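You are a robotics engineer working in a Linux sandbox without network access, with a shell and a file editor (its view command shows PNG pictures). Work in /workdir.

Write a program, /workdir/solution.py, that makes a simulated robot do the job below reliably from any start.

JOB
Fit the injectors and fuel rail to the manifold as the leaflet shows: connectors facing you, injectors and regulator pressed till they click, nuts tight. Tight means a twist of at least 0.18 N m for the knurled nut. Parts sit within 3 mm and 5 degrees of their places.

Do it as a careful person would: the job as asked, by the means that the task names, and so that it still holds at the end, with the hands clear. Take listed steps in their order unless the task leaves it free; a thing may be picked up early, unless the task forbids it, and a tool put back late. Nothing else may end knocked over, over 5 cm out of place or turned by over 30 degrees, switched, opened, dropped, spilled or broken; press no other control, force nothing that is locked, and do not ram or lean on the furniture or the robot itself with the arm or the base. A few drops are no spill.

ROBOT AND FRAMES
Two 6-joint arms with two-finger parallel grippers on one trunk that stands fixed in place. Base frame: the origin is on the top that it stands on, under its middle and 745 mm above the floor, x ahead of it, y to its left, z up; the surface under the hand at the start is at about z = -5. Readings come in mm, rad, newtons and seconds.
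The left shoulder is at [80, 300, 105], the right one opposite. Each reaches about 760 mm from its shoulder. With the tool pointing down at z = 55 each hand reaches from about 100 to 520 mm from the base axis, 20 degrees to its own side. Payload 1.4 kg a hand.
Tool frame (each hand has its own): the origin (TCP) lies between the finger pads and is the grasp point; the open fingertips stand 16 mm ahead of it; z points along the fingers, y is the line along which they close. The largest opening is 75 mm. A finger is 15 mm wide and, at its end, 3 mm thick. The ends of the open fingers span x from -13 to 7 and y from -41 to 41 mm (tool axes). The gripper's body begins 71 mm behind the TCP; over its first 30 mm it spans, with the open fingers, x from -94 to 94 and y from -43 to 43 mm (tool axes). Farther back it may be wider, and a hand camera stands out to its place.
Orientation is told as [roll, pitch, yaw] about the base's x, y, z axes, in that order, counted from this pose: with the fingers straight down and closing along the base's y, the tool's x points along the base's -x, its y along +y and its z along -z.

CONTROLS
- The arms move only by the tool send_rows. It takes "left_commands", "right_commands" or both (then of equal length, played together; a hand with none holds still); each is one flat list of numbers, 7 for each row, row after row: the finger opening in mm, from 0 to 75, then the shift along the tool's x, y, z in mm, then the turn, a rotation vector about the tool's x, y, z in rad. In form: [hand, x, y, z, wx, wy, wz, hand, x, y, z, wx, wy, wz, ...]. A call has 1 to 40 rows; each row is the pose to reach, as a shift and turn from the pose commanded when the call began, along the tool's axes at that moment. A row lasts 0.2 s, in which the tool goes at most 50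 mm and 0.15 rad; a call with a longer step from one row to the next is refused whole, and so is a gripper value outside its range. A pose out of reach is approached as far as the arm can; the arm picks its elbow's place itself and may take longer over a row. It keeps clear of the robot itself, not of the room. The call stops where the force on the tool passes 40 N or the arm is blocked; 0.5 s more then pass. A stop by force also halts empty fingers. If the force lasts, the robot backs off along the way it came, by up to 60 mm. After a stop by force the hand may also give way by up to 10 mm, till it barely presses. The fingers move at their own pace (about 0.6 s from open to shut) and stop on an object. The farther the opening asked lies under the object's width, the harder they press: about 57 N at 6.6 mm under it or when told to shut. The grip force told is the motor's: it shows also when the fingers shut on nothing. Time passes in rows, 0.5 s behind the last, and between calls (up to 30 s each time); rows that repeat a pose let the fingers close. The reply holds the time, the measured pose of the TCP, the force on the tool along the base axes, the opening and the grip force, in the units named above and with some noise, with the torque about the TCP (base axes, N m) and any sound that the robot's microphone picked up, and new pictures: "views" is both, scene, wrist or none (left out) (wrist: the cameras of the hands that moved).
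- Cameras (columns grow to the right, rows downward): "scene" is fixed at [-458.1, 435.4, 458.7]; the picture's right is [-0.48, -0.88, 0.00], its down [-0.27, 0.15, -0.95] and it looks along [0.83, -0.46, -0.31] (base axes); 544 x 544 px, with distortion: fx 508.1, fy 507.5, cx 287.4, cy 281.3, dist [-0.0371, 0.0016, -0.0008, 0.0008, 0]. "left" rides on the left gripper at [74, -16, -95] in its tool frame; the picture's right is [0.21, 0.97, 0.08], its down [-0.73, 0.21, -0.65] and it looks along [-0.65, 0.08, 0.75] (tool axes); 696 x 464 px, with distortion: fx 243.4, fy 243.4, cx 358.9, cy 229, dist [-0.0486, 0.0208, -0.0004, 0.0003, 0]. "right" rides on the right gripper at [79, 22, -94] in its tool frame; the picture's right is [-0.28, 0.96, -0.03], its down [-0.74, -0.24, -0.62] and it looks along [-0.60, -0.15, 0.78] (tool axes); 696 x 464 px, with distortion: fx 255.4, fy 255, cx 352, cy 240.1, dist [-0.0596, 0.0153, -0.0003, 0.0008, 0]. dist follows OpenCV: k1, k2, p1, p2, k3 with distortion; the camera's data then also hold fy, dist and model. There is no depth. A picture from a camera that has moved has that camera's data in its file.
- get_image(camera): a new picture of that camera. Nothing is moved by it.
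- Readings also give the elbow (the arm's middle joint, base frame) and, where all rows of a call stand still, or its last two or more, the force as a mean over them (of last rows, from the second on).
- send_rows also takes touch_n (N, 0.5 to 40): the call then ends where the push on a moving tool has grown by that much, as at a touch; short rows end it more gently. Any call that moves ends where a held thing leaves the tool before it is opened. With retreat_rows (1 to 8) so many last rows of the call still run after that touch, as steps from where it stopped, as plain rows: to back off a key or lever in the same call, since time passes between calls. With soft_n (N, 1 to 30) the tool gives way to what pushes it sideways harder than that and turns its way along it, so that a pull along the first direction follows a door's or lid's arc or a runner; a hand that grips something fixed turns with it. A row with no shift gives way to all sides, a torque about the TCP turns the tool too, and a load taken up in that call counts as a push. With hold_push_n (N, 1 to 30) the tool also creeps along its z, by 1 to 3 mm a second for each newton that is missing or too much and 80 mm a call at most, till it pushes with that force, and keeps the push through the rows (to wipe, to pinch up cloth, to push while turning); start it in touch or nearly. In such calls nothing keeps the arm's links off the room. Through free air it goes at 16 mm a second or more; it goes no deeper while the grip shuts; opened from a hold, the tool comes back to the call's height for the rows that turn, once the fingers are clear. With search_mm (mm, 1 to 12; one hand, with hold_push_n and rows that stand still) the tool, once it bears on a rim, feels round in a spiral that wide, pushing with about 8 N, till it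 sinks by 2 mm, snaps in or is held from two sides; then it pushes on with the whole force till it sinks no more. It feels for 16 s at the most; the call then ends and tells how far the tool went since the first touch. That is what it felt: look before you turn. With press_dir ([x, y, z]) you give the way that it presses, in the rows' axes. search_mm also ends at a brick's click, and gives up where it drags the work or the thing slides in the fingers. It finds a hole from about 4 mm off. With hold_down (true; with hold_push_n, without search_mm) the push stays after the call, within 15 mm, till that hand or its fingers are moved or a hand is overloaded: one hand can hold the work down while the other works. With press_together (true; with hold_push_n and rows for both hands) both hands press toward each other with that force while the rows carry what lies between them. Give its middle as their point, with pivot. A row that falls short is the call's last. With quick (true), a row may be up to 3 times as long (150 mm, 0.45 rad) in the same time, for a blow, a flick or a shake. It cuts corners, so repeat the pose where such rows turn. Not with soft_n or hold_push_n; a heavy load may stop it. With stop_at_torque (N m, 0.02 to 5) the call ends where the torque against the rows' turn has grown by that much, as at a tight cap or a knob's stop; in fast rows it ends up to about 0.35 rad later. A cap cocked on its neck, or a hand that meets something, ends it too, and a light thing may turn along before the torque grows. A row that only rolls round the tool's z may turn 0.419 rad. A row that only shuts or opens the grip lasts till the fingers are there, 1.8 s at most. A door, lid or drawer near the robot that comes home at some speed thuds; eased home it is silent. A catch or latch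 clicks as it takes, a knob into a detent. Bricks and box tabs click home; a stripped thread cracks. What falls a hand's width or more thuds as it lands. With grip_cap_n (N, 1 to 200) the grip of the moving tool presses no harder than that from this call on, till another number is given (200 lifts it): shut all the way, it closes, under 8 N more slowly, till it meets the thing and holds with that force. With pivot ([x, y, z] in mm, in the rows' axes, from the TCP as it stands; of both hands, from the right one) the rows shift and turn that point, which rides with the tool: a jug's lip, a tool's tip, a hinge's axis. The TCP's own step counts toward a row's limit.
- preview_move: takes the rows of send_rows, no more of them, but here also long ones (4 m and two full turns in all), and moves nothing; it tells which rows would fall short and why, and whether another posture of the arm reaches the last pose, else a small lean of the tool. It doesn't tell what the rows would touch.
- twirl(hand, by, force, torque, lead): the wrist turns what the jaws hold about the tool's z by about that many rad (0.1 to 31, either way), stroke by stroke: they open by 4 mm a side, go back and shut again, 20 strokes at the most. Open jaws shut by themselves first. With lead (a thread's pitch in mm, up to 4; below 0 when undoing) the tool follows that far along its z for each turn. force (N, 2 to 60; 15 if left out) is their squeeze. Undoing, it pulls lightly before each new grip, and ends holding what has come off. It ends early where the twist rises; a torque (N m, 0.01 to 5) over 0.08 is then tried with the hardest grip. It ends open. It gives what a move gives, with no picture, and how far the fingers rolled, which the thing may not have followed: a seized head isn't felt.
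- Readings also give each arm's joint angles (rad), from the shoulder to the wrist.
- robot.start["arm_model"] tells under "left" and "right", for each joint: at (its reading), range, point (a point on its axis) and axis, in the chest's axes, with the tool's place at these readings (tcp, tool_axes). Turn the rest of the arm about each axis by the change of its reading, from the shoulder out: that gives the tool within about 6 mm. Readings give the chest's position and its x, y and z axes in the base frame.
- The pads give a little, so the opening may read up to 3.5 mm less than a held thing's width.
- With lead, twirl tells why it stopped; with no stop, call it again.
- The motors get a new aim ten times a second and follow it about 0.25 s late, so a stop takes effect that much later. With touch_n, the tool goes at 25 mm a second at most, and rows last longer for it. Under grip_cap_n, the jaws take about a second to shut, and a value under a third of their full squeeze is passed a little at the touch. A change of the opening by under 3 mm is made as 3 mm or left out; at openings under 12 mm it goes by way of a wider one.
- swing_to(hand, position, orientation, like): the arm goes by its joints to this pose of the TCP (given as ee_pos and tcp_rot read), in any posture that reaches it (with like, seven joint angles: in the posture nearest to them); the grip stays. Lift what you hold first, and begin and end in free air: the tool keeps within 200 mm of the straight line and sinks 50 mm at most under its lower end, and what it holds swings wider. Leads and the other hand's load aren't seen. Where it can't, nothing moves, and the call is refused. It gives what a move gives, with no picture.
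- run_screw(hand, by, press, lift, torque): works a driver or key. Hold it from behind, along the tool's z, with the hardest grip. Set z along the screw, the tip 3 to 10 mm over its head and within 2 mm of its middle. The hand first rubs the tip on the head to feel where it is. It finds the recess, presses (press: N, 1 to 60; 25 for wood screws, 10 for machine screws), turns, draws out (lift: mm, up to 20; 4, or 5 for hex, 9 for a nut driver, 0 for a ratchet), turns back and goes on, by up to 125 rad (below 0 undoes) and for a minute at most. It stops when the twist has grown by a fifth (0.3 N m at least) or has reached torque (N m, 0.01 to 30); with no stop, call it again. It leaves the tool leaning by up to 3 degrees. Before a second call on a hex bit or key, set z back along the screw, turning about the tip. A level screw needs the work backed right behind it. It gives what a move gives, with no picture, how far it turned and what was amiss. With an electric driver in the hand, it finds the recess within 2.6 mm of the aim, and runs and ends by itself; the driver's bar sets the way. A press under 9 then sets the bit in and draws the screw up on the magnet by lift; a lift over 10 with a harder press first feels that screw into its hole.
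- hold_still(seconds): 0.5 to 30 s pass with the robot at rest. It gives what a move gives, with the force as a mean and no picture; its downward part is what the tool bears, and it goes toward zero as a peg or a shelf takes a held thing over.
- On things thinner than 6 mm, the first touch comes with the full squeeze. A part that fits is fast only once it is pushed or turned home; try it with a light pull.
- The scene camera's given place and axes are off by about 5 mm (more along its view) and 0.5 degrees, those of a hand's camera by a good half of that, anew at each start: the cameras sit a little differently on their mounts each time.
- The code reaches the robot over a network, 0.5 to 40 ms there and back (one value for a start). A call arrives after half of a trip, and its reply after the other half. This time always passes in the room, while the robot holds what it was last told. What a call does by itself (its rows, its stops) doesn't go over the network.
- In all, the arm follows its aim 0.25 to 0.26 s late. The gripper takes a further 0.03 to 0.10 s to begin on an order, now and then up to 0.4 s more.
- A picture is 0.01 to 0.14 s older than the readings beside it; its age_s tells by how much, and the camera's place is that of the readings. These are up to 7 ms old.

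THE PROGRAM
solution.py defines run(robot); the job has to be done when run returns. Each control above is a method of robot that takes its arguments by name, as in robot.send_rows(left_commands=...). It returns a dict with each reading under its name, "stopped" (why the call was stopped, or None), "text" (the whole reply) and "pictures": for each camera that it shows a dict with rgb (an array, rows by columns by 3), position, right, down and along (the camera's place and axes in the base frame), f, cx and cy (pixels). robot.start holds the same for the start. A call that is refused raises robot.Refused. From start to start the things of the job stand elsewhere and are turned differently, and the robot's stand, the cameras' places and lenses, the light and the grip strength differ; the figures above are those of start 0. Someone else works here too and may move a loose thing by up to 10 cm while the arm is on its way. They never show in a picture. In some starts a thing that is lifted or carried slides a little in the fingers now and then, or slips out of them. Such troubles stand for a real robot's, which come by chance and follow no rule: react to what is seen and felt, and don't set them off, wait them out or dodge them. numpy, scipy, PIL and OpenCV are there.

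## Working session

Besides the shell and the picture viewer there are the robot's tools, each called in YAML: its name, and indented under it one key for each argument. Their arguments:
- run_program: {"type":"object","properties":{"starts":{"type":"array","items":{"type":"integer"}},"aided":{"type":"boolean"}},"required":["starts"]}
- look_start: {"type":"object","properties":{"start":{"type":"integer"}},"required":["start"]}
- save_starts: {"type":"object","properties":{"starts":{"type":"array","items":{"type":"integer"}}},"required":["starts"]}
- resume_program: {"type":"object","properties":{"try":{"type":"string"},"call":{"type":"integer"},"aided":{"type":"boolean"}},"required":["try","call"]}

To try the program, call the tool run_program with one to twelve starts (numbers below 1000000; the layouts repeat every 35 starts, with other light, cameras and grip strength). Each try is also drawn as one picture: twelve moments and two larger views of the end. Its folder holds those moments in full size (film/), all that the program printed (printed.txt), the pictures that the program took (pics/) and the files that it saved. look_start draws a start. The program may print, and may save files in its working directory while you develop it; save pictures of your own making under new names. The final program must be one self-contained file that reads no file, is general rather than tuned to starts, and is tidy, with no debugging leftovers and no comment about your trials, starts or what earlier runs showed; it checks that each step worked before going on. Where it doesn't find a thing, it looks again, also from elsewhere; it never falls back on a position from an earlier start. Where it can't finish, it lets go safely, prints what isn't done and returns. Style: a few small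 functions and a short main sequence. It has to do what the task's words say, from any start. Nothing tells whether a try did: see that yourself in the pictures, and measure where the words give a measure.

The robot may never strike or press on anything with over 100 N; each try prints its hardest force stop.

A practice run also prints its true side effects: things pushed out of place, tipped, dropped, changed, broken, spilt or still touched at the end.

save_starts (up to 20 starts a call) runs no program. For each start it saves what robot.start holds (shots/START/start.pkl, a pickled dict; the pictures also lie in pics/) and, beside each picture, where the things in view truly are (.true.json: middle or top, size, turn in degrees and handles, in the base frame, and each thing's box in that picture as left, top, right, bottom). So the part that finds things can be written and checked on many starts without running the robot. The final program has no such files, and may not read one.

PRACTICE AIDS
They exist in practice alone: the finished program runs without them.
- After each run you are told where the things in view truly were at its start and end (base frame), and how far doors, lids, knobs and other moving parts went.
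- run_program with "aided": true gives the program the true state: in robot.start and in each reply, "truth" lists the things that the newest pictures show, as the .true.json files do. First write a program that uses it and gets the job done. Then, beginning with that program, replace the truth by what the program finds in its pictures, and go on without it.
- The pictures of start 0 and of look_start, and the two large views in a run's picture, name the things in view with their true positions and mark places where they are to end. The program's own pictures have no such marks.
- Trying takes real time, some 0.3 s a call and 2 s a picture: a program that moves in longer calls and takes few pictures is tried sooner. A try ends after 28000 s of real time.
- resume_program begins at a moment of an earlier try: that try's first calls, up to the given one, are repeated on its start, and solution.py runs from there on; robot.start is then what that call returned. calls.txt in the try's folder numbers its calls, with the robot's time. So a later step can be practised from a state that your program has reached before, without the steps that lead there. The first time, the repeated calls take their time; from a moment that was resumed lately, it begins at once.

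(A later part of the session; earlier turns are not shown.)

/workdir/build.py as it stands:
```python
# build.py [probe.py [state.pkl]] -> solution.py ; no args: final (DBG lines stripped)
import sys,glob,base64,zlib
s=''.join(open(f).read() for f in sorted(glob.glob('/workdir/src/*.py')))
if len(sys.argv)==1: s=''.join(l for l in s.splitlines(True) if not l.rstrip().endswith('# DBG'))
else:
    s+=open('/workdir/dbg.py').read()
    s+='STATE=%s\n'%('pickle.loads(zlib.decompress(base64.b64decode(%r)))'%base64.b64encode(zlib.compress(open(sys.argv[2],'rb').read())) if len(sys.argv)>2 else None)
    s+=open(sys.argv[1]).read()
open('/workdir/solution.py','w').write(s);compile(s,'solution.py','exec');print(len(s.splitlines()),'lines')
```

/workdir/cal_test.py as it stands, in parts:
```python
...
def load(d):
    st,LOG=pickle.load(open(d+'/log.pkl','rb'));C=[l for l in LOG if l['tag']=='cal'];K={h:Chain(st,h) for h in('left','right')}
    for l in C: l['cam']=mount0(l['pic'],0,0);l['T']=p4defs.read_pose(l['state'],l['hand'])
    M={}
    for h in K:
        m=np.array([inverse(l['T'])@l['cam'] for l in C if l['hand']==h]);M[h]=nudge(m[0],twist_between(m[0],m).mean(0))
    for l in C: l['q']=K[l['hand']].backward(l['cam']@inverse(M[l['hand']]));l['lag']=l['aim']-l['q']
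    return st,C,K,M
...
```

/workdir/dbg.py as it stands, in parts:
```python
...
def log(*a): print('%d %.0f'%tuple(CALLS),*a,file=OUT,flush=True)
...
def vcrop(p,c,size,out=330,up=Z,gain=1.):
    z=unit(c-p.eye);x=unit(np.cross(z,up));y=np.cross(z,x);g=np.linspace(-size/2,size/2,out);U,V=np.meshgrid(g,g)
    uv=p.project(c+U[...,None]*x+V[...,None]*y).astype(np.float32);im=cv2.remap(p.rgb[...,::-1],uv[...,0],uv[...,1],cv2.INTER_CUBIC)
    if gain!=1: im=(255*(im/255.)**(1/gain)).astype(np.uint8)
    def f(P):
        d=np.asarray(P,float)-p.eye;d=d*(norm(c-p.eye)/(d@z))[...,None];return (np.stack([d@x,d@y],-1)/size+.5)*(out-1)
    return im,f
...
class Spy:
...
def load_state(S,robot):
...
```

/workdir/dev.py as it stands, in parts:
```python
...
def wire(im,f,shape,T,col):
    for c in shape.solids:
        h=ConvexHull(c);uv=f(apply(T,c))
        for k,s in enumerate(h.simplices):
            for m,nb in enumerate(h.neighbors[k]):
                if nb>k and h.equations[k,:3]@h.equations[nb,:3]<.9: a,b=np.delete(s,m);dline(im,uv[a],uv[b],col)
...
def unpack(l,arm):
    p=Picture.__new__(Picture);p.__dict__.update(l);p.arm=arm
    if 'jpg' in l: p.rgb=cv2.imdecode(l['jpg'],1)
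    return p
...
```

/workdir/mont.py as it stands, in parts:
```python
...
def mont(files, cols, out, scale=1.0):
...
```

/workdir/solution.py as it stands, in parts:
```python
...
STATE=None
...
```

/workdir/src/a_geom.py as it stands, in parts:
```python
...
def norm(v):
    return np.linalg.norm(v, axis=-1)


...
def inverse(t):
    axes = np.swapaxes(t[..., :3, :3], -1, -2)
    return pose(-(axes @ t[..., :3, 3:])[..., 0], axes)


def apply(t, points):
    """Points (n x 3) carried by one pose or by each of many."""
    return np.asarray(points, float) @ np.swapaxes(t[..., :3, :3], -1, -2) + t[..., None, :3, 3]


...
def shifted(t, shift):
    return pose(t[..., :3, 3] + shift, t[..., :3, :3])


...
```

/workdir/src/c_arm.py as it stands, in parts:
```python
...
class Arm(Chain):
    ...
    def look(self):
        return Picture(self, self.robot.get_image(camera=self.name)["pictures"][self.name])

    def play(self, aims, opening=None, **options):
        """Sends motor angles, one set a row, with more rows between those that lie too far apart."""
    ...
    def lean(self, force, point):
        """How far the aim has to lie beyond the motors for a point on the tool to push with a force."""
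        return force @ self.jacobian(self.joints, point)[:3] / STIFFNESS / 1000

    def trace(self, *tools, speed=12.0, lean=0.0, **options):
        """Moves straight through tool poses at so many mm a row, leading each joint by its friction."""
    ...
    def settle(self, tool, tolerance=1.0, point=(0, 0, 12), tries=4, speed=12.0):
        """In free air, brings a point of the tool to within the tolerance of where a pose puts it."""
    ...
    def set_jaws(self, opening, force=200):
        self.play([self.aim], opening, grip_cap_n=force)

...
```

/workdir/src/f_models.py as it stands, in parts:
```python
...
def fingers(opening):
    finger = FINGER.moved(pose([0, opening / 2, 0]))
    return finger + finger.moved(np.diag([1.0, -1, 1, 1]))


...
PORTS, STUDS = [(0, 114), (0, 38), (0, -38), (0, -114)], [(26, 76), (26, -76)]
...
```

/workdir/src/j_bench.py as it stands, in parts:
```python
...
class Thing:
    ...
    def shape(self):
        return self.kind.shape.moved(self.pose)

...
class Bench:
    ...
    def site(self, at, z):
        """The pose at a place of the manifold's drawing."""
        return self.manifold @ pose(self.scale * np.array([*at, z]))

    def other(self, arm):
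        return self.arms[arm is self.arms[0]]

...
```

run_program:
  starts: [0,3,13]
  aided: true

```text
start 0: the program ran to its end; ended at 133 s after 79 calls; force stops 0; side effects: none; picture: runs/016_start0/film.png
truly, at the start (base frame, mm): injector seal middle [333.0, 358.0, 0.0], turned 176.0 degrees; injector seal middle [126.0, 192.0, 0.0], turned 102.0 degrees; injector seal middle [185.0, 193.0, 0.0], turned 114.0 degrees; injector seal middle [415.0, -319.0, 0.0], turned -49.0 degrees; fuel rail middle [306.0, -70.0, 20.0], turned -78.0 degrees; rail spacer middle [252.0, -164.0, 30.0], turned 75.0 degrees; rail spacer middle [637.0, -324.0, 30.0], turned -104.0 degrees; orange injector middle [373.0, 116.0, 10.0], turned 101.0 degrees; orange injector middle [305.0, 146.0, 5.0], turned -57.0 degrees; orange injector middle [207.0, 115.0, 5.0], turned 143.0 degrees; orange injector middle [465.0, 182.0, 5.0], turned -74.0 degrees; knurled nut middle [514.0, 337.0, 3.0], turned 77.0 degrees; knurled nut middle [470.0, -247.0, 3.0], turned -52.0 degrees; pressure regulator middle [530.0, -444.0, 15.0], turned 3.0 degrees; injector stand middle [377.0, 227.0, 10.0], turned -79.0 degrees; regulator stand middle [364.0, -390.0, 6.0], turned -20.0 degrees
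truly, at the end (base frame, mm): injector seal middle [333.0, 358.0, 0.0], turned 176.0 degrees; injector seal middle [126.0, 192.0, 0.0], turned 102.0 degrees; injector seal middle [185.0, 193.0, 0.0], turned 114.0 degrees; injector seal middle [416.0, -318.0, 0.0], turned -59.0 degrees; fuel rail middle [306.0, -70.0, 20.0], turned -78.0 degrees; rail spacer middle [252.0, -164.0, 30.0], turned 75.0 degrees; rail spacer middle [637.0, -324.0, 30.0], turned -104.0 degrees; orange injector middle [373.0, 116.0, 10.0], turned 101.0 degrees; orange injector middle [305.0, 146.0, 5.0], turned -57.0 degrees; orange injector middle [207.0, 115.0, 5.0], turned 143.0 degrees; orange injector middle [465.0, 182.0, 5.0], turned -74.0 degrees; knurled nut middle [514.0, 337.0, 3.0], turned 77.0 degrees; knurled nut middle [470.0, -247.0, 3.0], turned -52.0 degrees; pressure regulator middle [530.0, -444.0, 15.0], turned 3.0 degrees; regulator stand middle [364.0, -390.0, 6.0], turned -20.0 degrees; injector stand middle [377.0, 227.0, 10.0], turned -79.0 degrees

start 3: the program ran to its end; ended at 161 s after 111 calls; force stops 0; side effects: inj seal is still touched; picture: runs/016_start3/film.png
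truly, at the start (base frame, mm): injector seal middle [496.0, 181.0, 0.0], turned 42.0 degrees; injector seal middle [313.0, 237.0, 0.0], turned 61.0 degrees; injector seal middle [155.0, 363.0, 0.0], turned 7.0 degrees; injector seal middle [568.0, 234.0, 0.0], turned 5.0 degrees; fuel rail middle [297.0, -23.0, 19.0], turned -118.0 degrees; rail spacer middle [181.0, -243.0, 26.0], turned 171.0 degrees; rail spacer middle [335.0, -210.0, 26.0], turned -171.0 degrees; orange injector middle [410.0, 450.0, 4.0], turned 41.0 degrees; orange injector middle [268.0, 318.0, 4.0], turned -71.0 degrees; orange injector middle [324.0, 208.0, 4.0], turned -84.0 degrees; orange injector middle [615.0, 360.0, 4.0], turned 136.0 degrees; knurled nut middle [427.0, -317.0, 2.0], turned 8.0 degrees; knurled nut middle [156.0, -186.0, 2.0], turned -130.0 degrees; injector stand middle [432.0, 246.0, 14.0], turned -107.0 degrees; leaflet middle [640.0, -39.0, 134.0], turned -93.0 degrees
truly, at the end (base frame, mm): injector seal middle [392.0, 31.0, 45.0], turned 154.0 degrees; injector seal middle [313.0, 237.0, 0.0], turned 61.0 degrees; injector seal middle [155.0, 363.0, 0.0], turned 7.0 degrees; injector seal middle [568.0, 234.0, 0.0], turned 5.0 degrees; fuel rail middle [297.0, -23.0, 19.0], turned -118.0 degrees; rail spacer middle [335.0, -210.0, 26.0], turned -171.0 degrees; orange injector middle [410.0, 450.0, 4.0], turned 41.0 degrees; orange injector middle [268.0, 318.0, 4.0], turned -71.0 degrees; orange injector middle [324.0, 208.0, 4.0], turned -84.0 degrees; orange injector middle [615.0, 360.0, 4.0], turned 136.0 degrees; knurled nut middle [427.0, -317.0, 2.0], turned 8.0 degrees; pressure regulator middle [171.0, -42.0, 13.0], turned -85.0 degrees;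 leaflet middle [640.0, -39.0, 134.0], turned -93.0 degrees; injector stand middle [432.0, 246.0, 14.0], turned -107.0 degrees; regulator stand middle [258.0, -217.0, 4.0], turned -55.0 degrees

start 13: the program ran to its end; ended at 134 s after 81 calls; force stops 0; side effects: none; picture: runs/016_start13/film.png
truly, at the start (base frame, mm): injector seal middle [324.0, 308.0, 5.0], turned 28.0 degrees; injector seal middle [136.0, -44.0, 5.0], turned 81.0 degrees; injector seal middle [456.0, -406.0, 5.0], turned -29.0 degrees; injector seal middle [280.0, 364.0, 5.0], turned -162.0 degrees; fuel rail middle [254.0, -126.0, 25.0], turned -89.0 degrees; rail spacer middle [186.0, -394.0, 35.0], turned 23.0 degrees; rail spacer middle [358.0, -335.0, 35.0], turned 32.0 degrees; orange injector middle [335.0, 89.0, 12.0], turned 38.0 degrees; orange injector middle [218.0, 224.0, 10.0], turned -7.0 degrees; orange injector middle [289.0, 173.0, 10.0], turned 154.0 degrees; orange injector middle [499.0, 193.0, 10.0], turned 180.0 degrees; knurled nut middle [448.0, 102.0, 8.0], turned -79.0 degrees; knurled nut middle [306.0, -237.0, 8.0], turned 62.0 degrees; pressure regulator middle [325.0, -474.0, 20.0], turned 166.0 degrees; injector stand middle [391.0, 169.0, 15.0], turned -89.0 degrees; regulator stand middle [282.0, -365.0, 11.0], turned -127.0 degrees
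truly, at the end (base frame, mm): injector seal middle [324.0, 308.0, 5.0], turned 28.0 degrees; injector seal middle [136.0, -44.0, 5.0], turned 83.0 degrees; injector seal middle [456.0, -406.0, 5.0], turned -29.0 degrees; injector seal middle [280.0, 364.0, 5.0], turned -162.0 degrees; fuel rail middle [254.0, -126.0, 25.0], turned -89.0 degrees; rail spacer middle [186.0, -394.0, 35.0], turned 23.0 degrees; rail spacer middle [358.0, -335.0, 35.0], turned 32.0 degrees; orange injector middle [335.0, 89.0, 12.0], turned 38.0 degrees; orange injector middle [218.0, 224.0, 10.0], turned -7.0 degrees; orange injector middle [289.0, 173.0, 10.0], turned 154.0 degrees; orange injector middle [499.0, 193.0, 10.0], turned 180.0 degrees; knurled nut middle [448.0, 102.0, 8.0], turned -79.0 degrees; knurled nut middle [306.0, -237.0, 8.0], turned 62.0 degrees; pressure regulator middle [325.0, -474.0, 20.0], turned 166.0 degrees; injector stand middle [391.0, 169.0, 15.0], turned -89.0 degrees; regulator stand middle [282.0, -365.0, 11.0], turned -127.0 degrees
```

```bash
cd /workdir && for s in 0 3 13; do echo "== $s"; cut -c1-420 runs/016_start$s/out.txt | grep -v "^[0-9]* [0-9]*    [a-z ]* \[" ; ls runs/016_start$s/s; done
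```

```text
== 0
72 94 stock rail[287. -90.  22.] seal[ 400. -328.    5.] seal[180. 189.   5.] seal[121. 190.   5.] seal[332. 352.   4.] injector stand[375. 209.  14.] regulator stand[ 347. -397.   10.] injector[211. 118.  10.] injector[287. 137.  10.] injector[450. 165.  10.] regulator[ 513. -455.   21.] nut[513. 327.   9.] nut[ 458. -257.   10.] spacer[ 622. -337.   32.] spacer[ 240. -170.   33.]
72 94 == state survey cpu 123 real 214
72 94 plan seal [ 399.85 -327.54    4.78] direct 0.08 right hold 0 pitch 0 [394.99 -31.59  48.48]
72 94   travel right 1 [-0.05  0.47  1.53  1.15  1.57 -0.17]
74 126     refit seal 0.67 1.11 [ 0.78  1.02 -1.    0.22 -0.27  0.24]
75 128     settle right 1 [ 0.84 -0.56 -0.05] [0. 0. 0. 0. 0. 0.]
76 129     settle right 1 [-0.21  0.66  0.5 ] [0. 0. 0. 0. 0. 0.]
77 131   grip seal width 15.0 of 21.1 9.6
79 133 Traceback (most recent call last):
  File "solution.py", line 1431, in run
    arm,goal=bring(b,th,P,20,rng)
             ~~~~~^^^^^^^^^^^^^^^
  File "solution.py", line 1352, in bring
    take(bench, arm, thing, hold, tool)
    ~~~~^^^^^^^^^^^^^^^^^^^^^^^^^^^^^^^
  File "solution.py", line 1320, in take
    raise Mishap(f"the fingers missed the {thing.kind.name}")
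<run_path>.Mishap: the fingers missed the seal

0072_state.pkl
0074_refit.jpg
0074_refit.pkl
== 3
72 93 stock rail[280. -24.  22.] seal[563. 236.   5.] seal[490. 183.   5.] seal[149. 363.   5.] seal[307. 238.   4.] injector stand[426. 247.  20.] regulator stand[ 256. -216.   10.] injector[617. 368.  10.] injector[407. 441.  10.] injector[308. 212.   9.] injector[251. 319.   9.] regulator[167. -41.  20.] nut[ 153. -186.    9.] nut[ 425. -316.    9.] spacer[ 333. -209.   30.] spacer[ 178. -242.   30.]
72 93 == state survey cpu 57 real 139
72 93 plan seal [490.17 183.38   4.69] direct 0.13 left hold 0 pitch 0 [386.89  30.78  43.74]
72 93   travel left 1 [0.16 0.67 1.21 1.27 1.56 1.82]
74 126     refit seal 0.75 1.25 [-0.32  0.33 -0.71  0.13 -0.08  0.08]
75 128     settle left 1 [-0.7   0.65  0.17] [0. 0. 0. 0. 0. 0.]
76 129     settle left 1 [-0.61 -0.05 -0.61] [0. 0. 0. 0. 0. 0.]
77 130   grip seal width 14.8 of 19.2 6.9
78 132   travel left 3 [ 0.79  0.56  1.28  1.3   1.56 -1.81]
80 144   travel right 1 [ 0.3   0.65  1.3   0.82  0.41 -0.27]
83 148     register left 0.52 [-0.03  0.16 -0.98  0.47 -4.82 -0.  ]
84 148     register right 0.37 [-0.48 -0.99 -0.25 -0.02 -3.44 -0.87]
84 148     sight seal 0.40 [ 1.81  0.48 -1.23  0.13  1.85 -0.  ]
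84 148 truth [([388.0, 29.0, 72.0], 1, [67.0, 77.0]), ([313.0, 237.0, 0.0], 0, [-5.0, 4.0]), ([155.0, 363.0, 0.0], 0, [-5.0, 4.0]), ([568.0, 234.0, 0.0], 0, [-5.0, 4.0])]
88 151     settle left 4 [ 1.08  0.87 -0.81] [ 3.53 -2.98 -1.93 -0.02 -0.3   2.45]
89 151     register left 0.51 [-0.25 -0.12 -0.46 -1.01  2.1  -2.68]
90 151     register right 0.32 [ 0.11  0.04 -0.06 -0.22  0.45 -0.78]
90 151     sight seal 0.30 [-2.79  0.45  3.46  0.21 -0.19  0.01]
90 151 truth [([391.0, 29.0, 48.0], 2, [43.0, 53.0]), ([313.0, 237.0, 0.0], 0, [-5.0, 4.0]), ([155.0, 363.0, 0.0], 0, [-5.0, 4.0]), ([568.0, 234.0, 0.0], 0, [-5.0, 4.0])] est [-1.3  -1.33  1.37]
90 151 == state over cpu 60 real 180
93 153 z 2 est [-0.66 -0.45  1.35] [-0.6, -0.2, 0.0] truth [([392.0, 31.0, 48.0], 2, [43.0, 54.0]), ([313.0, 237.0, 0.0], 0, [-5.0, 4.0]), ([155.0, 363.0, 0.0], 0, [-5.0, 4.0]), ([568.0, 234.0, 0.0], 0, [-5.0, 4.0])]
96 154 z 0 est [ 0.48  0.76 -0.68] [0.5, -0.7, -0.9] truth [([392.0, 31.0, 46.0], 2, [41.0, 51.0]), ([313.0, 237.0, 0.0], 0, [-5.0, 4.0]), ([155.0, 363.0, 0.0], 0, [-5.0, 4.0]), ([568.0, 234.0, 0.0], 0, [-5.0, 4.0])]
99 155 z -2 est [-0.31 -0.22 -1.54] [-1.1, 0.1, 1.0] truth [([392.0, 31.0, 45.0], 2, [40.0, 51.0]), ([313.0, 237.0, 0.0], 0, [-5.0, 4.0]), ([155.0, 363.0, 0.0], 0, [-5.0, 4.0]), ([568.0, 234.0, 0.0], 0, [-5.0, 4.0])]
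102 156 z -4 est [ 0.04  0.48 -1.6 ] [-0.3, -2.0, 6.0] truth [([392.0, 31.0, 45.0], 2, [40.0, 50.0]), ([313.0, 237.0, 0.0], 0, [-5.0, 4.0]), ([155.0, 363.0, 0.0], 0, [-5.0, 4.0]), ([568.0, 234.0, 0.0], 0, [-5.0, 4.0])]
105 157 z -6 est [-0.69 -0.54 -1.96] [1.1, -0.8, 4.5] truth [([392.0, 31.0, 45.0], 1, [40.0, 50.0]), ([313.0, 237.0, 0.0], 0, [-5.0, 4.0]), ([155.0, 363.0, 0.0], 0, [-5.0, 4.0]), ([568.0, 234.0, 0.0], 0, [-5.0, 4.0])]
108 158 z -9 est [-0.61 -0.43 -2.14] [0.0, -1.9, 7.4] truth [([392.0, 31.0, 45.0], 1, [40.0, 50.0]), ([313.0, 237.0, 0.0], 0, [-5.0, 4.0]), ([155.0, 363.0, 0.0], 0, [-5.0, 4.0]), ([568.0, 234.0, 0.0], 0, [-5.0, 4.0])]
111 160 z -12 est [-0.56 -0.37 -2.35] [-1.0, -1.0, 9.7] truth [([392.0, 31.0, 45.0], 1, [40.0, 50.0]), ([313.0, 237.0, 0.0], 0, [-5.0, 4.0]), ([155.0, 363.0, 0.0], 0, [-5.0, 4.0]), ([568.0, 234.0, 0.0], 0, [-5.0, 4.0])]
0072_state.pkl
0074_refit.jpg
0074_refit.pkl
0084_sight.jpg
0084_sight.pkl
0090_sight.jpg
0090_sight.pkl
0090_state.pkl
0093_down.jpg
0096_down.jpg
0099_down.jpg
0102_down.jpg
0105_down.jpg
0108_down.jpg
0111_down.jpg
== 13
72 93 stock rail[ 241. -148.   23.] seal[349. 291.   6.] seal[140. -50.   5.] seal[ 440. -431.    5.] seal[308. 350.   6.] injector stand[406. 149.  16.] regulator stand[ 269. -381.   11.] injector[343.  60.  16.] injector[522. 178.  12.] injector[314. 166.  10.] injector[230. 202.  10.] regulator[ 306. -491.   22.] nut[ 300. -254.   10.] nut[461.  78.  10.] spacer[ 346. -355.   34.] spacer[ 172. -404.   34.]
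72 93 == state survey cpu 71 real 161
72 93 plan seal [140.3  -50.38   4.61] direct 0.09 right hold 0 pitch 0 [ 374.18 -100.55   50.2 ]
72 93   travel right 1 [1.12 0.11 1.97 1.07 1.55 0.81]
74 126     refit seal 0.68 0.74 [ 0.83  0.19 -0.5   0.1  -0.16  0.01]
75 127     settle right 1 [ 0.09  0.21 -0.82] [0. 0. 0. 0. 0. 0.]
78 130     settle right 3 [ 0.05 -0.08 -0.44] [ 1.36 -3.58  0.26 -0.86 -0.51 -1.35]
79 131   grip seal width 15.4 of 21.6 8.5
81 134 Traceback (most recent call last):
  File "solution.py", line 1431, in run
    arm,goal=bring(b,th,P,20,rng)
             ~~~~~^^^^^^^^^^^^^^^
  File "solution.py", line 1352, in bring
    take(bench, arm, thing, hold, tool)
    ~~~~^^^^^^^^^^^^^^^^^^^^^^^^^^^^^^^
  File "solution.py", line 1320, in take
    raise Mishap(f"the fingers missed the {thing.kind.name}")
<run_path>.Mishap: the fingers missed the seal

0072_state.pkl
0074_refit.jpg
0074_refit.pkl
```

```bash
cd /workdir && cat mont.py && cat > vw.py <<'E'
# vw.py cols files... -> v/a.png (shelf packing to 1560 px wide)
import sys,cv2,numpy as np
k=float(sys.argv[1]);ims=[cv2.resize(cv2.imread(f),None,fx=k,fy=k,interpolation=cv2.INTER_AREA if k<1 else cv2.INTER_CUBIC) for f in sys.argv[2:]];W=max(1570,max(i.shape[1] for i in ims));x=y=h=0;P=[]
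for i in ims:
    if x+i.shape[1]>W: x=0;y+=h+2;h=0
    P.append((x,y));x+=i.shape[1]+3;h=max(h,i.shape[0])
o=np.zeros((y+h,max(p[0]+i.shape[1] for p,i in zip(P,ims)),3),np.uint8)
for (x,y),i in zip(P,ims): o[y:y+i.shape[0],x:x+i.shape[1]]=i
cv2.imwrite('/workdir/v/a.png',o);print(o.shape)
E
python3 vw.py 1.15 runs/016_start3/s/00{84,90}_sight.jpg runs/016_start3/s/0{093,099,111}_down.jpg runs/016_start3/s/0074_refit.jpg
```

```text
import sys, cv2, numpy as np
def mont(files, cols, out, scale=1.0):
    ims=[cv2.imread(f) if isinstance(f,str) else f for f in files]
    ims=[cv2.resize(i,None,fx=scale,fy=scale,interpolation=cv2.INTER_AREA if scale<1 else cv2.INTER_CUBIC) for i in ims]
    h=max(i.shape[0] for i in ims); w=max(i.shape[1] for i in ims)
    rows=(len(ims)+cols-1)//cols
    M=np.zeros((rows*h,cols*w,3),np.uint8)
    for k,i in enumerate(ims):
        M[k//cols*h:k//cols*h+i.shape[0],k%cols*w:k%cols*w+i.shape[1]]=i
    cv2.imwrite(out,M)
if __name__=='__main__':
    mont(sys.argv[4:],int(sys.argv[2]),sys.argv[1],float(sys.argv[3]))
(1061, 1521, 3)
```

View /workdir/v/a.png

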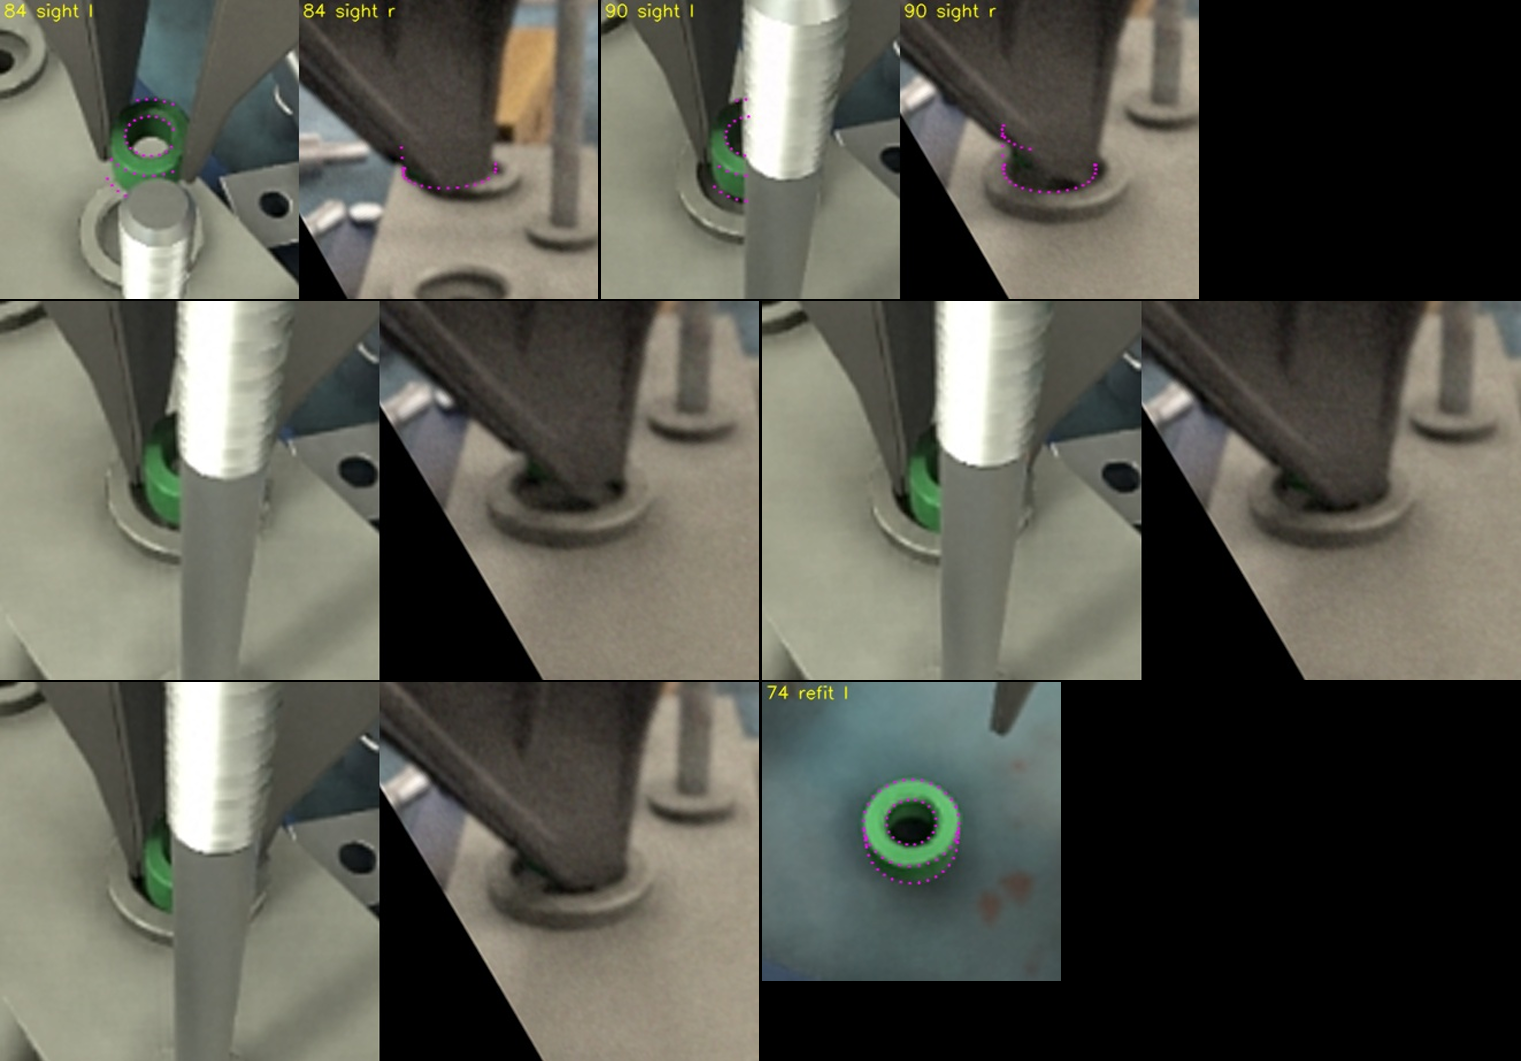

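```bash
cd /workdir && cat >> dbg.py <<'E'
def tr(robot,name,near=None):
    L=[t for t in robot.truth if name in t['name']]
    if near is not None: L=sorted(L,key=lambda t:norm(np.array(t['centre'])-near))[:1]
    return [(t['centre'],'tilt',t['tilt'],'yaw',t['yaw'],t['foot_top_z']) for t in L]
def shot(b,tag,c,size=70,arms=None):
    ims=[vcrop(a.look(),c,size,260,up=Z+.01*X,gain=1.2)[0] for a in arms or b.arms];cv2.putText(ims[0],'%d %s'%(CALLS[0],tag),(3,14),0,.5,(0,255,255),1,cv2.LINE_AA);cv2.imwrite('s/%04d_%s.jpg'%(CALLS[0],tag),np.hstack(ims))
E
cat > p10.py <<'E'
def run(robot):
    robot=Spy(robot);rng=np.random.default_rng(0)
    try:
        b=load_state(STATE,robot);arm=[a for a in b.arms if a.part][0];P=b.site(PORTS[1],4);c=P[:3,3]
        T=arm.tool;T=shifted(T,(c-apply(T,[[.5,0,16]])[0]))
        def rep(tag): shot(b,tag,c);log(tag,'tip',apply(inverse(P)@arm.tool,[[.5,0,16]])[0],arm.reply[arm.name+'_ft_force'],arm.width,tr(robot,'seal',c))
        arm.trace(shifted(T,-3*Z),speed=2);rep('down')
        arm.set_jaws(26);rep('open')
        arm.trace(shifted(T,25*Z));rep('up')
        arm.set_jaws(4);arm.settle(shifted(T,6*Z));rep('over')
        for F in (3,8,15,25):
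            arm.trace(shifted(T,(apply(arm.tool,[16*Z])[0,2]-c[2]-(6 if F==3 else 0))*Z),speed=1,lean=arm.lean(-F*Z,c));arm.play([arm.aim]*2);rep('F%d'%F)
        arm.trace(shifted(T,30*Z));rep('up')
    except Exception: log(traceback.format_exc())
E
python3 build.py p10.py runs/016_start3/s/0090_state.pkl; sed -n '88,92p' runs/016_start3/calls.txt | cut -c1-150
```

```text
1441 lines
88 151.4 s send_rows
89 151.4 s get_image
90 151.6 s get_image
91 152.7 s send_rows
92 152.8 s get_image
```

resume_program:
  try: "016_start3"
  call: 90
  aided: true

```text
start 3: the program ran to its end; ended at 172 s after 29 calls; force stops 0; side effects: inj seal is still touched; picture: runs/017_start3/film.png
truly, at the start (base frame, mm): injector seal middle [496.0, 181.0, 0.0], turned 42.0 degrees; injector seal middle [313.0, 237.0, 0.0], turned 61.0 degrees; injector seal middle [155.0, 363.0, 0.0], turned 7.0 degrees; injector seal middle [568.0, 234.0, 0.0], turned 5.0 degrees; fuel rail middle [297.0, -23.0, 19.0], turned -118.0 degrees; rail spacer middle [181.0, -243.0, 26.0], turned 171.0 degrees; rail spacer middle [335.0, -210.0, 26.0], turned -171.0 degrees; orange injector middle [410.0, 450.0, 4.0], turned 41.0 degrees; orange injector middle [268.0, 318.0, 4.0], turned -71.0 degrees; orange injector middle [324.0, 208.0, 4.0], turned -84.0 degrees; orange injector middle [615.0, 360.0, 4.0], turned 136.0 degrees; knurled nut middle [427.0, -317.0, 2.0], turned 8.0 degrees; knurled nut middle [156.0, -186.0, 2.0], turned -130.0 degrees; injector stand middle [432.0, 246.0, 14.0], turned -107.0 degrees; leaflet middle [640.0, -39.0, 134.0], turned -93.0 degrees
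truly, at the end (base frame, mm): injector seal middle [391.0, 29.0, 39.0], turned 154.0 degrees; injector seal middle [313.0, 237.0, 0.0], turned 61.0 degrees; injector seal middle [155.0, 363.0, 0.0], turned 7.0 degrees; injector seal middle [568.0, 234.0, 0.0], turned 5.0 degrees; fuel rail middle [297.0, -23.0, 19.0], turned -118.0 degrees; rail spacer middle [335.0, -210.0, 26.0], turned -171.0 degrees; orange injector middle [410.0, 450.0, 4.0], turned 41.0 degrees; orange injector middle [268.0, 318.0, 4.0], turned -71.0 degrees; orange injector middle [324.0, 208.0, 4.0], turned -84.0 degrees; orange injector middle [615.0, 360.0, 4.0], turned 136.0 degrees; knurled nut middle [427.0, -317.0, 2.0], turned 8.0 degrees; pressure regulator middle [171.0, -42.0, 13.0], turned -85.0 degrees; leaflet middle [640.0, -39.0, 134.0], turned -93.0 degrees; injector stand middle [432.0, 246.0, 14.0], turned -107.0 degrees; regulator stand middle [258.0, -217.0, 4.0], turned -55.0 degrees
```

```bash
cd /workdir && cut -c1-260 runs/017_start3/out.txt; python3 vw.py 1 runs/017_start3/s/*.jpg
```

```text
93 156 down tip [-1.   -1.48  1.43] [-1.1, 0.0, 4.0] 14.8 [([391.0, 29.0, 45.0], 'tilt', 2, 'yaw', 154.0, [40.0, 50.0])]
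96 158 open tip [-0.37 -3.3   2.29] [0.5, 0.6, 0.7] 26.1 [([391.0, 29.0, 43.0], 'tilt', 3, 'yaw', 154.0, [38.0, 48.0])]
99 159 up tip [-0.58 -0.25 23.04] [-2.3, 1.5, -0.7] 26.1 [([391.0, 29.0, 43.0], 'tilt', 3, 'yaw', 154.0, [38.0, 48.0])]
104 164     settle left 4 [-0.33 -1.46  2.6 ] [-1.07  3.8   9.02 -7.34 -4.29 -0.93]
106 164 over tip [-0.12 -1.51  8.6 ] [-0.6, -1.9, 5.1] 3.8 [([391.0, 29.0, 43.0], 'tilt', 2, 'yaw', 154.0, [37.0, 48.0])]
110 166 F3 tip [-0.25 -1.45  5.62] [-0.2, -0.8, 7.1] 3.8 [([391.0, 29.0, 40.0], 'tilt', 2, 'yaw', 154.0, [35.0, 45.0])]
114 169 F8 tip [-0.85 -1.66  3.72] [-0.5, 0.4, 7.4] 3.8 [([391.0, 29.0, 40.0], 'tilt', 2, 'yaw', 154.0, [34.0, 45.0])]
118 171 F15 tip [-0.46 -1.12  1.42] [-0.5, -1.8, 13.4] 3.8 [([391.0, 29.0, 39.0], 'tilt', 1, 'yaw', 154.0, [34.0, 44.0])]
119 172 !! send_rows None left hand out of reach, approached as far as the arm can: row 4 (row 4: the arm would meet the other arm; short by 10.0 mm and 0.035 rad)
119 172 Traceback (most recent call last):
  File "solution.py", line 1439, in run
    arm.trace(shifted(T,(apply(arm.tool,[16*Z])[0,2]-c[2]-(6 if F==3 else 0))*Z),speed=1,lean=arm.lean(-F*Z,c));arm.play([arm.aim]*2);rep('F%d'%F)
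    ~~~~~~~~~^^^^^^^^^^^^^^^^^^^^^^^^^^^^^^^^^^^^^^^^^^^^^^^^^^^^^^^^^^^^^^^^^^^^^^^^^^^^^^^^^^^^^^^^^^^^^^^^^^
  File "solution.py", line 341, in trace
    self.play(wanted[1:] + lead + self.bias + np.linspace(0, lean + np.zeros(6), len(rows))[1:], **options)
    ~~~~~~~~~^^^^^^^^^^^^^^^^^^^^^^^^^^^^^^^^^^^^^^^^^^^^^^^^^^^^^^^^^^^^^^^^^^^^^^^^^^^^^^^^^^^^^^^^^^^^^^
  File "solution.py", line 315, in play
    raise Mishap(f"the {self.name} arm stopped: {self.reply['stopped'] or 'a row fell short'}")
<run_path>.Mishap: the left arm stopped: a row fell short

(784, 1566, 3)
```

View /workdir/v/a.png

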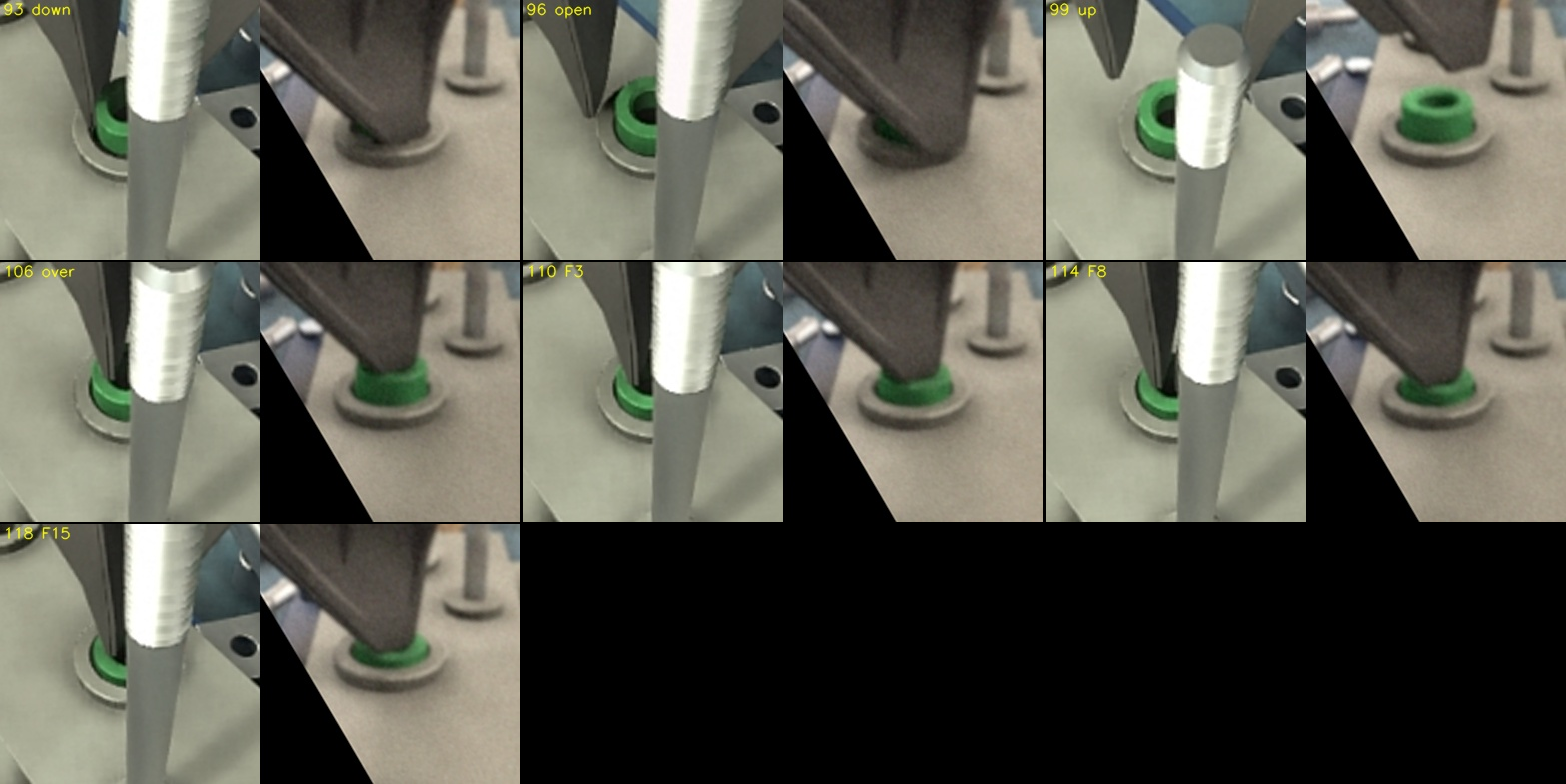

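```bash
cd /workdir && cat > p10.py <<'E'
def run(robot):
    robot=Spy(robot);rng=np.random.default_rng(0)
    try:
        b=load_state(STATE,robot);arm=[a for a in b.arms if a.part][0];P=b.site(PORTS[1],4);c=P[:3,3];o=b.other(arm)
        o.trace(shifted(o.tool,[-10,-35,15]))
        T=arm.tool;T=shifted(T,(c-apply(T,[[.5,0,16]])[0]))
        def rep(tag): shot(b,tag,c);log(tag,'tip',apply(inverse(P)@arm.tool,[[.5,0,16]])[0],arm.reply[arm.name+'_ft_force'],arm.width,tr(robot,'seal',c))
        arm.trace(shifted(T,-3*Z),speed=2)
        arm.set_jaws(26)
        arm.trace(shifted(T,25*Z));arm.bias*=0
        arm.set_jaws(4)
        for F in (10,18,26,33):
            arm.settle(shifted(T,14*Z));arm.trace(shifted(T,7*Z),speed=3)
            arm.trace(shifted(T,0*Z),speed=1,lean=arm.lean(-F*Z,c));arm.play([arm.aim]*2);rep('F%d'%F)
            arm.trace(shifted(T,3*Z),speed=1);arm.trace(shifted(T,20*Z));rep('up')
    except Exception: log(traceback.format_exc())
E
python3 build.py p10.py runs/016_start3/s/0090_state.pkl
```

```text
1443 lines
```

resume_program:
  try: "016_start3"
  call: 90
  aided: true

```text
start 3: the program ran to its end; ended at 193 s after 45 calls; force stops 1, the hardest at 46 N; side effects: inj seal is still touched; picture: runs/018_start3/film.png
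truly, at the start (base frame, mm): injector seal middle [496.0, 181.0, 0.0], turned 42.0 degrees; injector seal middle [313.0, 237.0, 0.0], turned 61.0 degrees; injector seal middle [155.0, 363.0, 0.0], turned 7.0 degrees; injector seal middle [568.0, 234.0, 0.0], turned 5.0 degrees; fuel rail middle [297.0, -23.0, 19.0], turned -118.0 degrees; rail spacer middle [181.0, -243.0, 26.0], turned 171.0 degrees; rail spacer middle [335.0, -210.0, 26.0], turned -171.0 degrees; orange injector middle [410.0, 450.0, 4.0], turned 41.0 degrees; orange injector middle [268.0, 318.0, 4.0], turned -71.0 degrees; orange injector middle [324.0, 208.0, 4.0], turned -84.0 degrees; orange injector middle [615.0, 360.0, 4.0], turned 136.0 degrees; knurled nut middle [427.0, -317.0, 2.0], turned 8.0 degrees; knurled nut middle [156.0, -186.0, 2.0], turned -130.0 degrees; injector stand middle [432.0, 246.0, 14.0], turned -107.0 degrees; leaflet middle [640.0, -39.0, 134.0], turned -93.0 degrees
truly, at the end (base frame, mm): injector seal middle [390.0, 29.0, 39.0], turned 151.0 degrees; injector seal middle [313.0, 237.0, 0.0], turned 61.0 degrees; injector seal middle [155.0, 363.0, 0.0], turned 7.0 degrees; injector seal middle [568.0, 234.0, 0.0], turned 5.0 degrees; fuel rail middle [297.0, -23.0, 19.0], turned -118.0 degrees; rail spacer middle [335.0, -210.0, 26.0], turned -171.0 degrees; orange injector middle [410.0, 450.0, 4.0], turned 41.0 degrees; orange injector middle [268.0, 318.0, 4.0], turned -71.0 degrees; orange injector middle [324.0, 208.0, 4.0], turned -84.0 degrees; orange injector middle [615.0, 360.0, 4.0], turned 136.0 degrees; knurled nut middle [427.0, -317.0, 2.0], turned 8.0 degrees; pressure regulator middle [171.0, -42.0, 13.0], turned -85.0 degrees;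 leaflet middle [640.0, -39.0, 134.0], turned -93.0 degrees; injector stand middle [432.0, 246.0, 14.0], turned -107.0 degrees; regulator stand middle [258.0, -217.0, 4.0], turned -55.0 degrees
```

```bash
cd /workdir && cut -c1-260 runs/018_start3/out.txt; python3 vw.py 1 runs/018_start3/s/*.jpg
```

```text
98 163     settle left 3 [ 0.15  0.66 -0.38] [ 0.98 -0.09 -1.49 -1.43  0.26  0.61]
103 167 F10 tip [-2.05 -1.02  2.17] [-1.6, 0.2, 11.4] 3.8 [([390.0, 29.0, 39.0], 'tilt', 0, 'yaw', 152.0, [34.0, 44.0])]
107 169 up tip [-0.39 -0.9  19.71] [-0.9, 1.1, -0.2] 3.8 [([391.0, 29.0, 40.0], 'tilt', 0, 'yaw', 151.0, [35.0, 45.0])]
110 172     settle left 3 [ 0.41 -0.28 -0.35] [ 2.7   0.56  0.56 -2.97  1.27  1.31]
115 175 F18 tip [-3.4  -2.32  0.11] [-1.2, -0.6, 19.3] 3.8 [([391.0, 29.0, 39.0], 'tilt', 2, 'yaw', 151.0, [33.0, 44.0])]
119 178 up tip [ 1.03 -0.18 19.32] [-0.7, 0.7, -1.1] 3.8 [([391.0, 29.0, 40.0], 'tilt', 0, 'yaw', 151.0, [35.0, 45.0])]
120 179     settle left 1 [-0.1  -0.45  0.62] [ 2.7   0.56  0.56 -2.97  1.27  1.31]
125 183 F26 tip [-5.03 -1.19 -6.36] [0.2, 0.2, 26.1] 3.8 [([391.0, 29.0, 39.0], 'tilt', 2, 'yaw', 152.0, [33.0, 44.0])]
129 187 up tip [-1.23 -0.31 18.4 ] [-0.3, 0.2, -1.1] 3.8 [([391.0, 29.0, 40.0], 'tilt', 0, 'yaw', 152.0, [35.0, 45.0])]
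133 190     settle left 4 [ 0.35 -0.09 -0.23] [ 1.33 -0.54 -1.69 -4.84  1.21  0.24]
135 193 !! send_rows stopped in row 8 (left hand): the force on the tool passed its limit at 46 N (the readings are from after the stop); the commanded pose is now the measured one stops so far: 1, the hardest at 46 N | stopped in row 8 (left hand): the force 
135 193 Traceback (most recent call last):
  File "solution.py", line 1441, in run
    arm.trace(shifted(T,0*Z),speed=1,lean=arm.lean(-F*Z,c));arm.play([arm.aim]*2);rep('F%d'%F)
    ~~~~~~~~~^^^^^^^^^^^^^^^^^^^^^^^^^^^^^^^^^^^^^^^^^^^^^^
  File "solution.py", line 341, in trace
    self.play(wanted[1:] + lead + self.bias + np.linspace(0, lean + np.zeros(6), len(rows))[1:], **options)
    ~~~~~~~~~^^^^^^^^^^^^^^^^^^^^^^^^^^^^^^^^^^^^^^^^^^^^^^^^^^^^^^^^^^^^^^^^^^^^^^^^^^^^^^^^^^^^^^^^^^^^^^
  File "solution.py", line 315, in play
    raise Mishap(f"the {self.name} arm stopped: {self.reply['stopped'] or 'a row fell short'}")
<run_path>.Mishap: the left arm stopped: stopped in row 8 (left hand): the force on the tool passed its limit at 46 N (the readings are from after the stop); the commanded pose is now the measured one

(522, 1566, 3)
```

View /workdir/v/a.png

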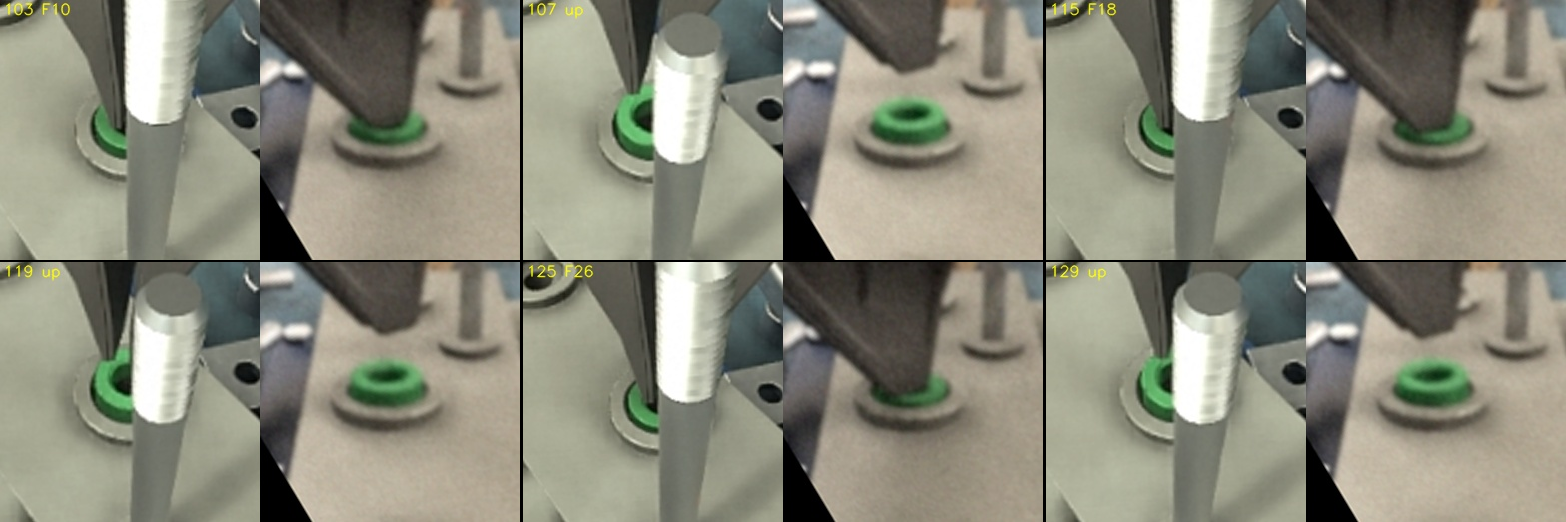

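```bash
cd /workdir && cat >> dev.py <<'E'
def load_snap(f,b):
    n,t,L=pickle.load(open(f,'rb'));return b.kinds[n],t,[unpack(l,[a for a in b.arms if a.name==l['hand']][0]) for l in L]
def state(f): return load_state(pickle.load(open(f,'rb')),None)
E
cat > e1.py <<'E'
from dev import *
d='runs/016_start3/s/';b=state(d+'0090_state.pkl');a=b.arms[0];print(b.scale,a.grip,a.trim,b.manifold)
ims=[]
for f in('0084_sight.pkl','0090_sight.pkl'):
    k,t,P=load_snap(d+f,b);T=P[0].tool;print((inverse(T)@t)[:3,3],apply(inverse(b.site(PORTS[1],4))@T,[[.5,0,16]]))
    for p in P:
        im,g=vcrop(p,apply(T,[12*Z])[0],60,390,up=Z+.01*X,gain=1.5);wire(im,g,fingers(15),T,(0,255,255));ims.append(im)
mont(ims,4,'v/a.png')
E
python3 e1.py
```

```text
0.9620724183250396 [[-0.13  0.99 -0.03 -0.44]
 [ 0.99  0.13  0.01  0.93]
 [ 0.01 -0.03 -1.   19.73]
 [ 0.    0.    0.    1.  ]] [[ 1.    0.   -0.   -0.06]
 [-0.    1.    0.    1.04]
 [ 0.   -0.    1.   -2.46]
 [ 0.    0.    0.    1.  ]] [[  0.99   0.11  -0.   382.99]
 [ -0.11   0.99   0.    -5.57]
 [  0.    -0.     1.    39.95]
 [  0.     0.     0.     1.  ]]
[ 1.96  0.19 16.19] [[-3.35 -0.84 28.67]]
[-0.28  0.78 19.76] [[-1.05 -0.15  5.1 ]]
```

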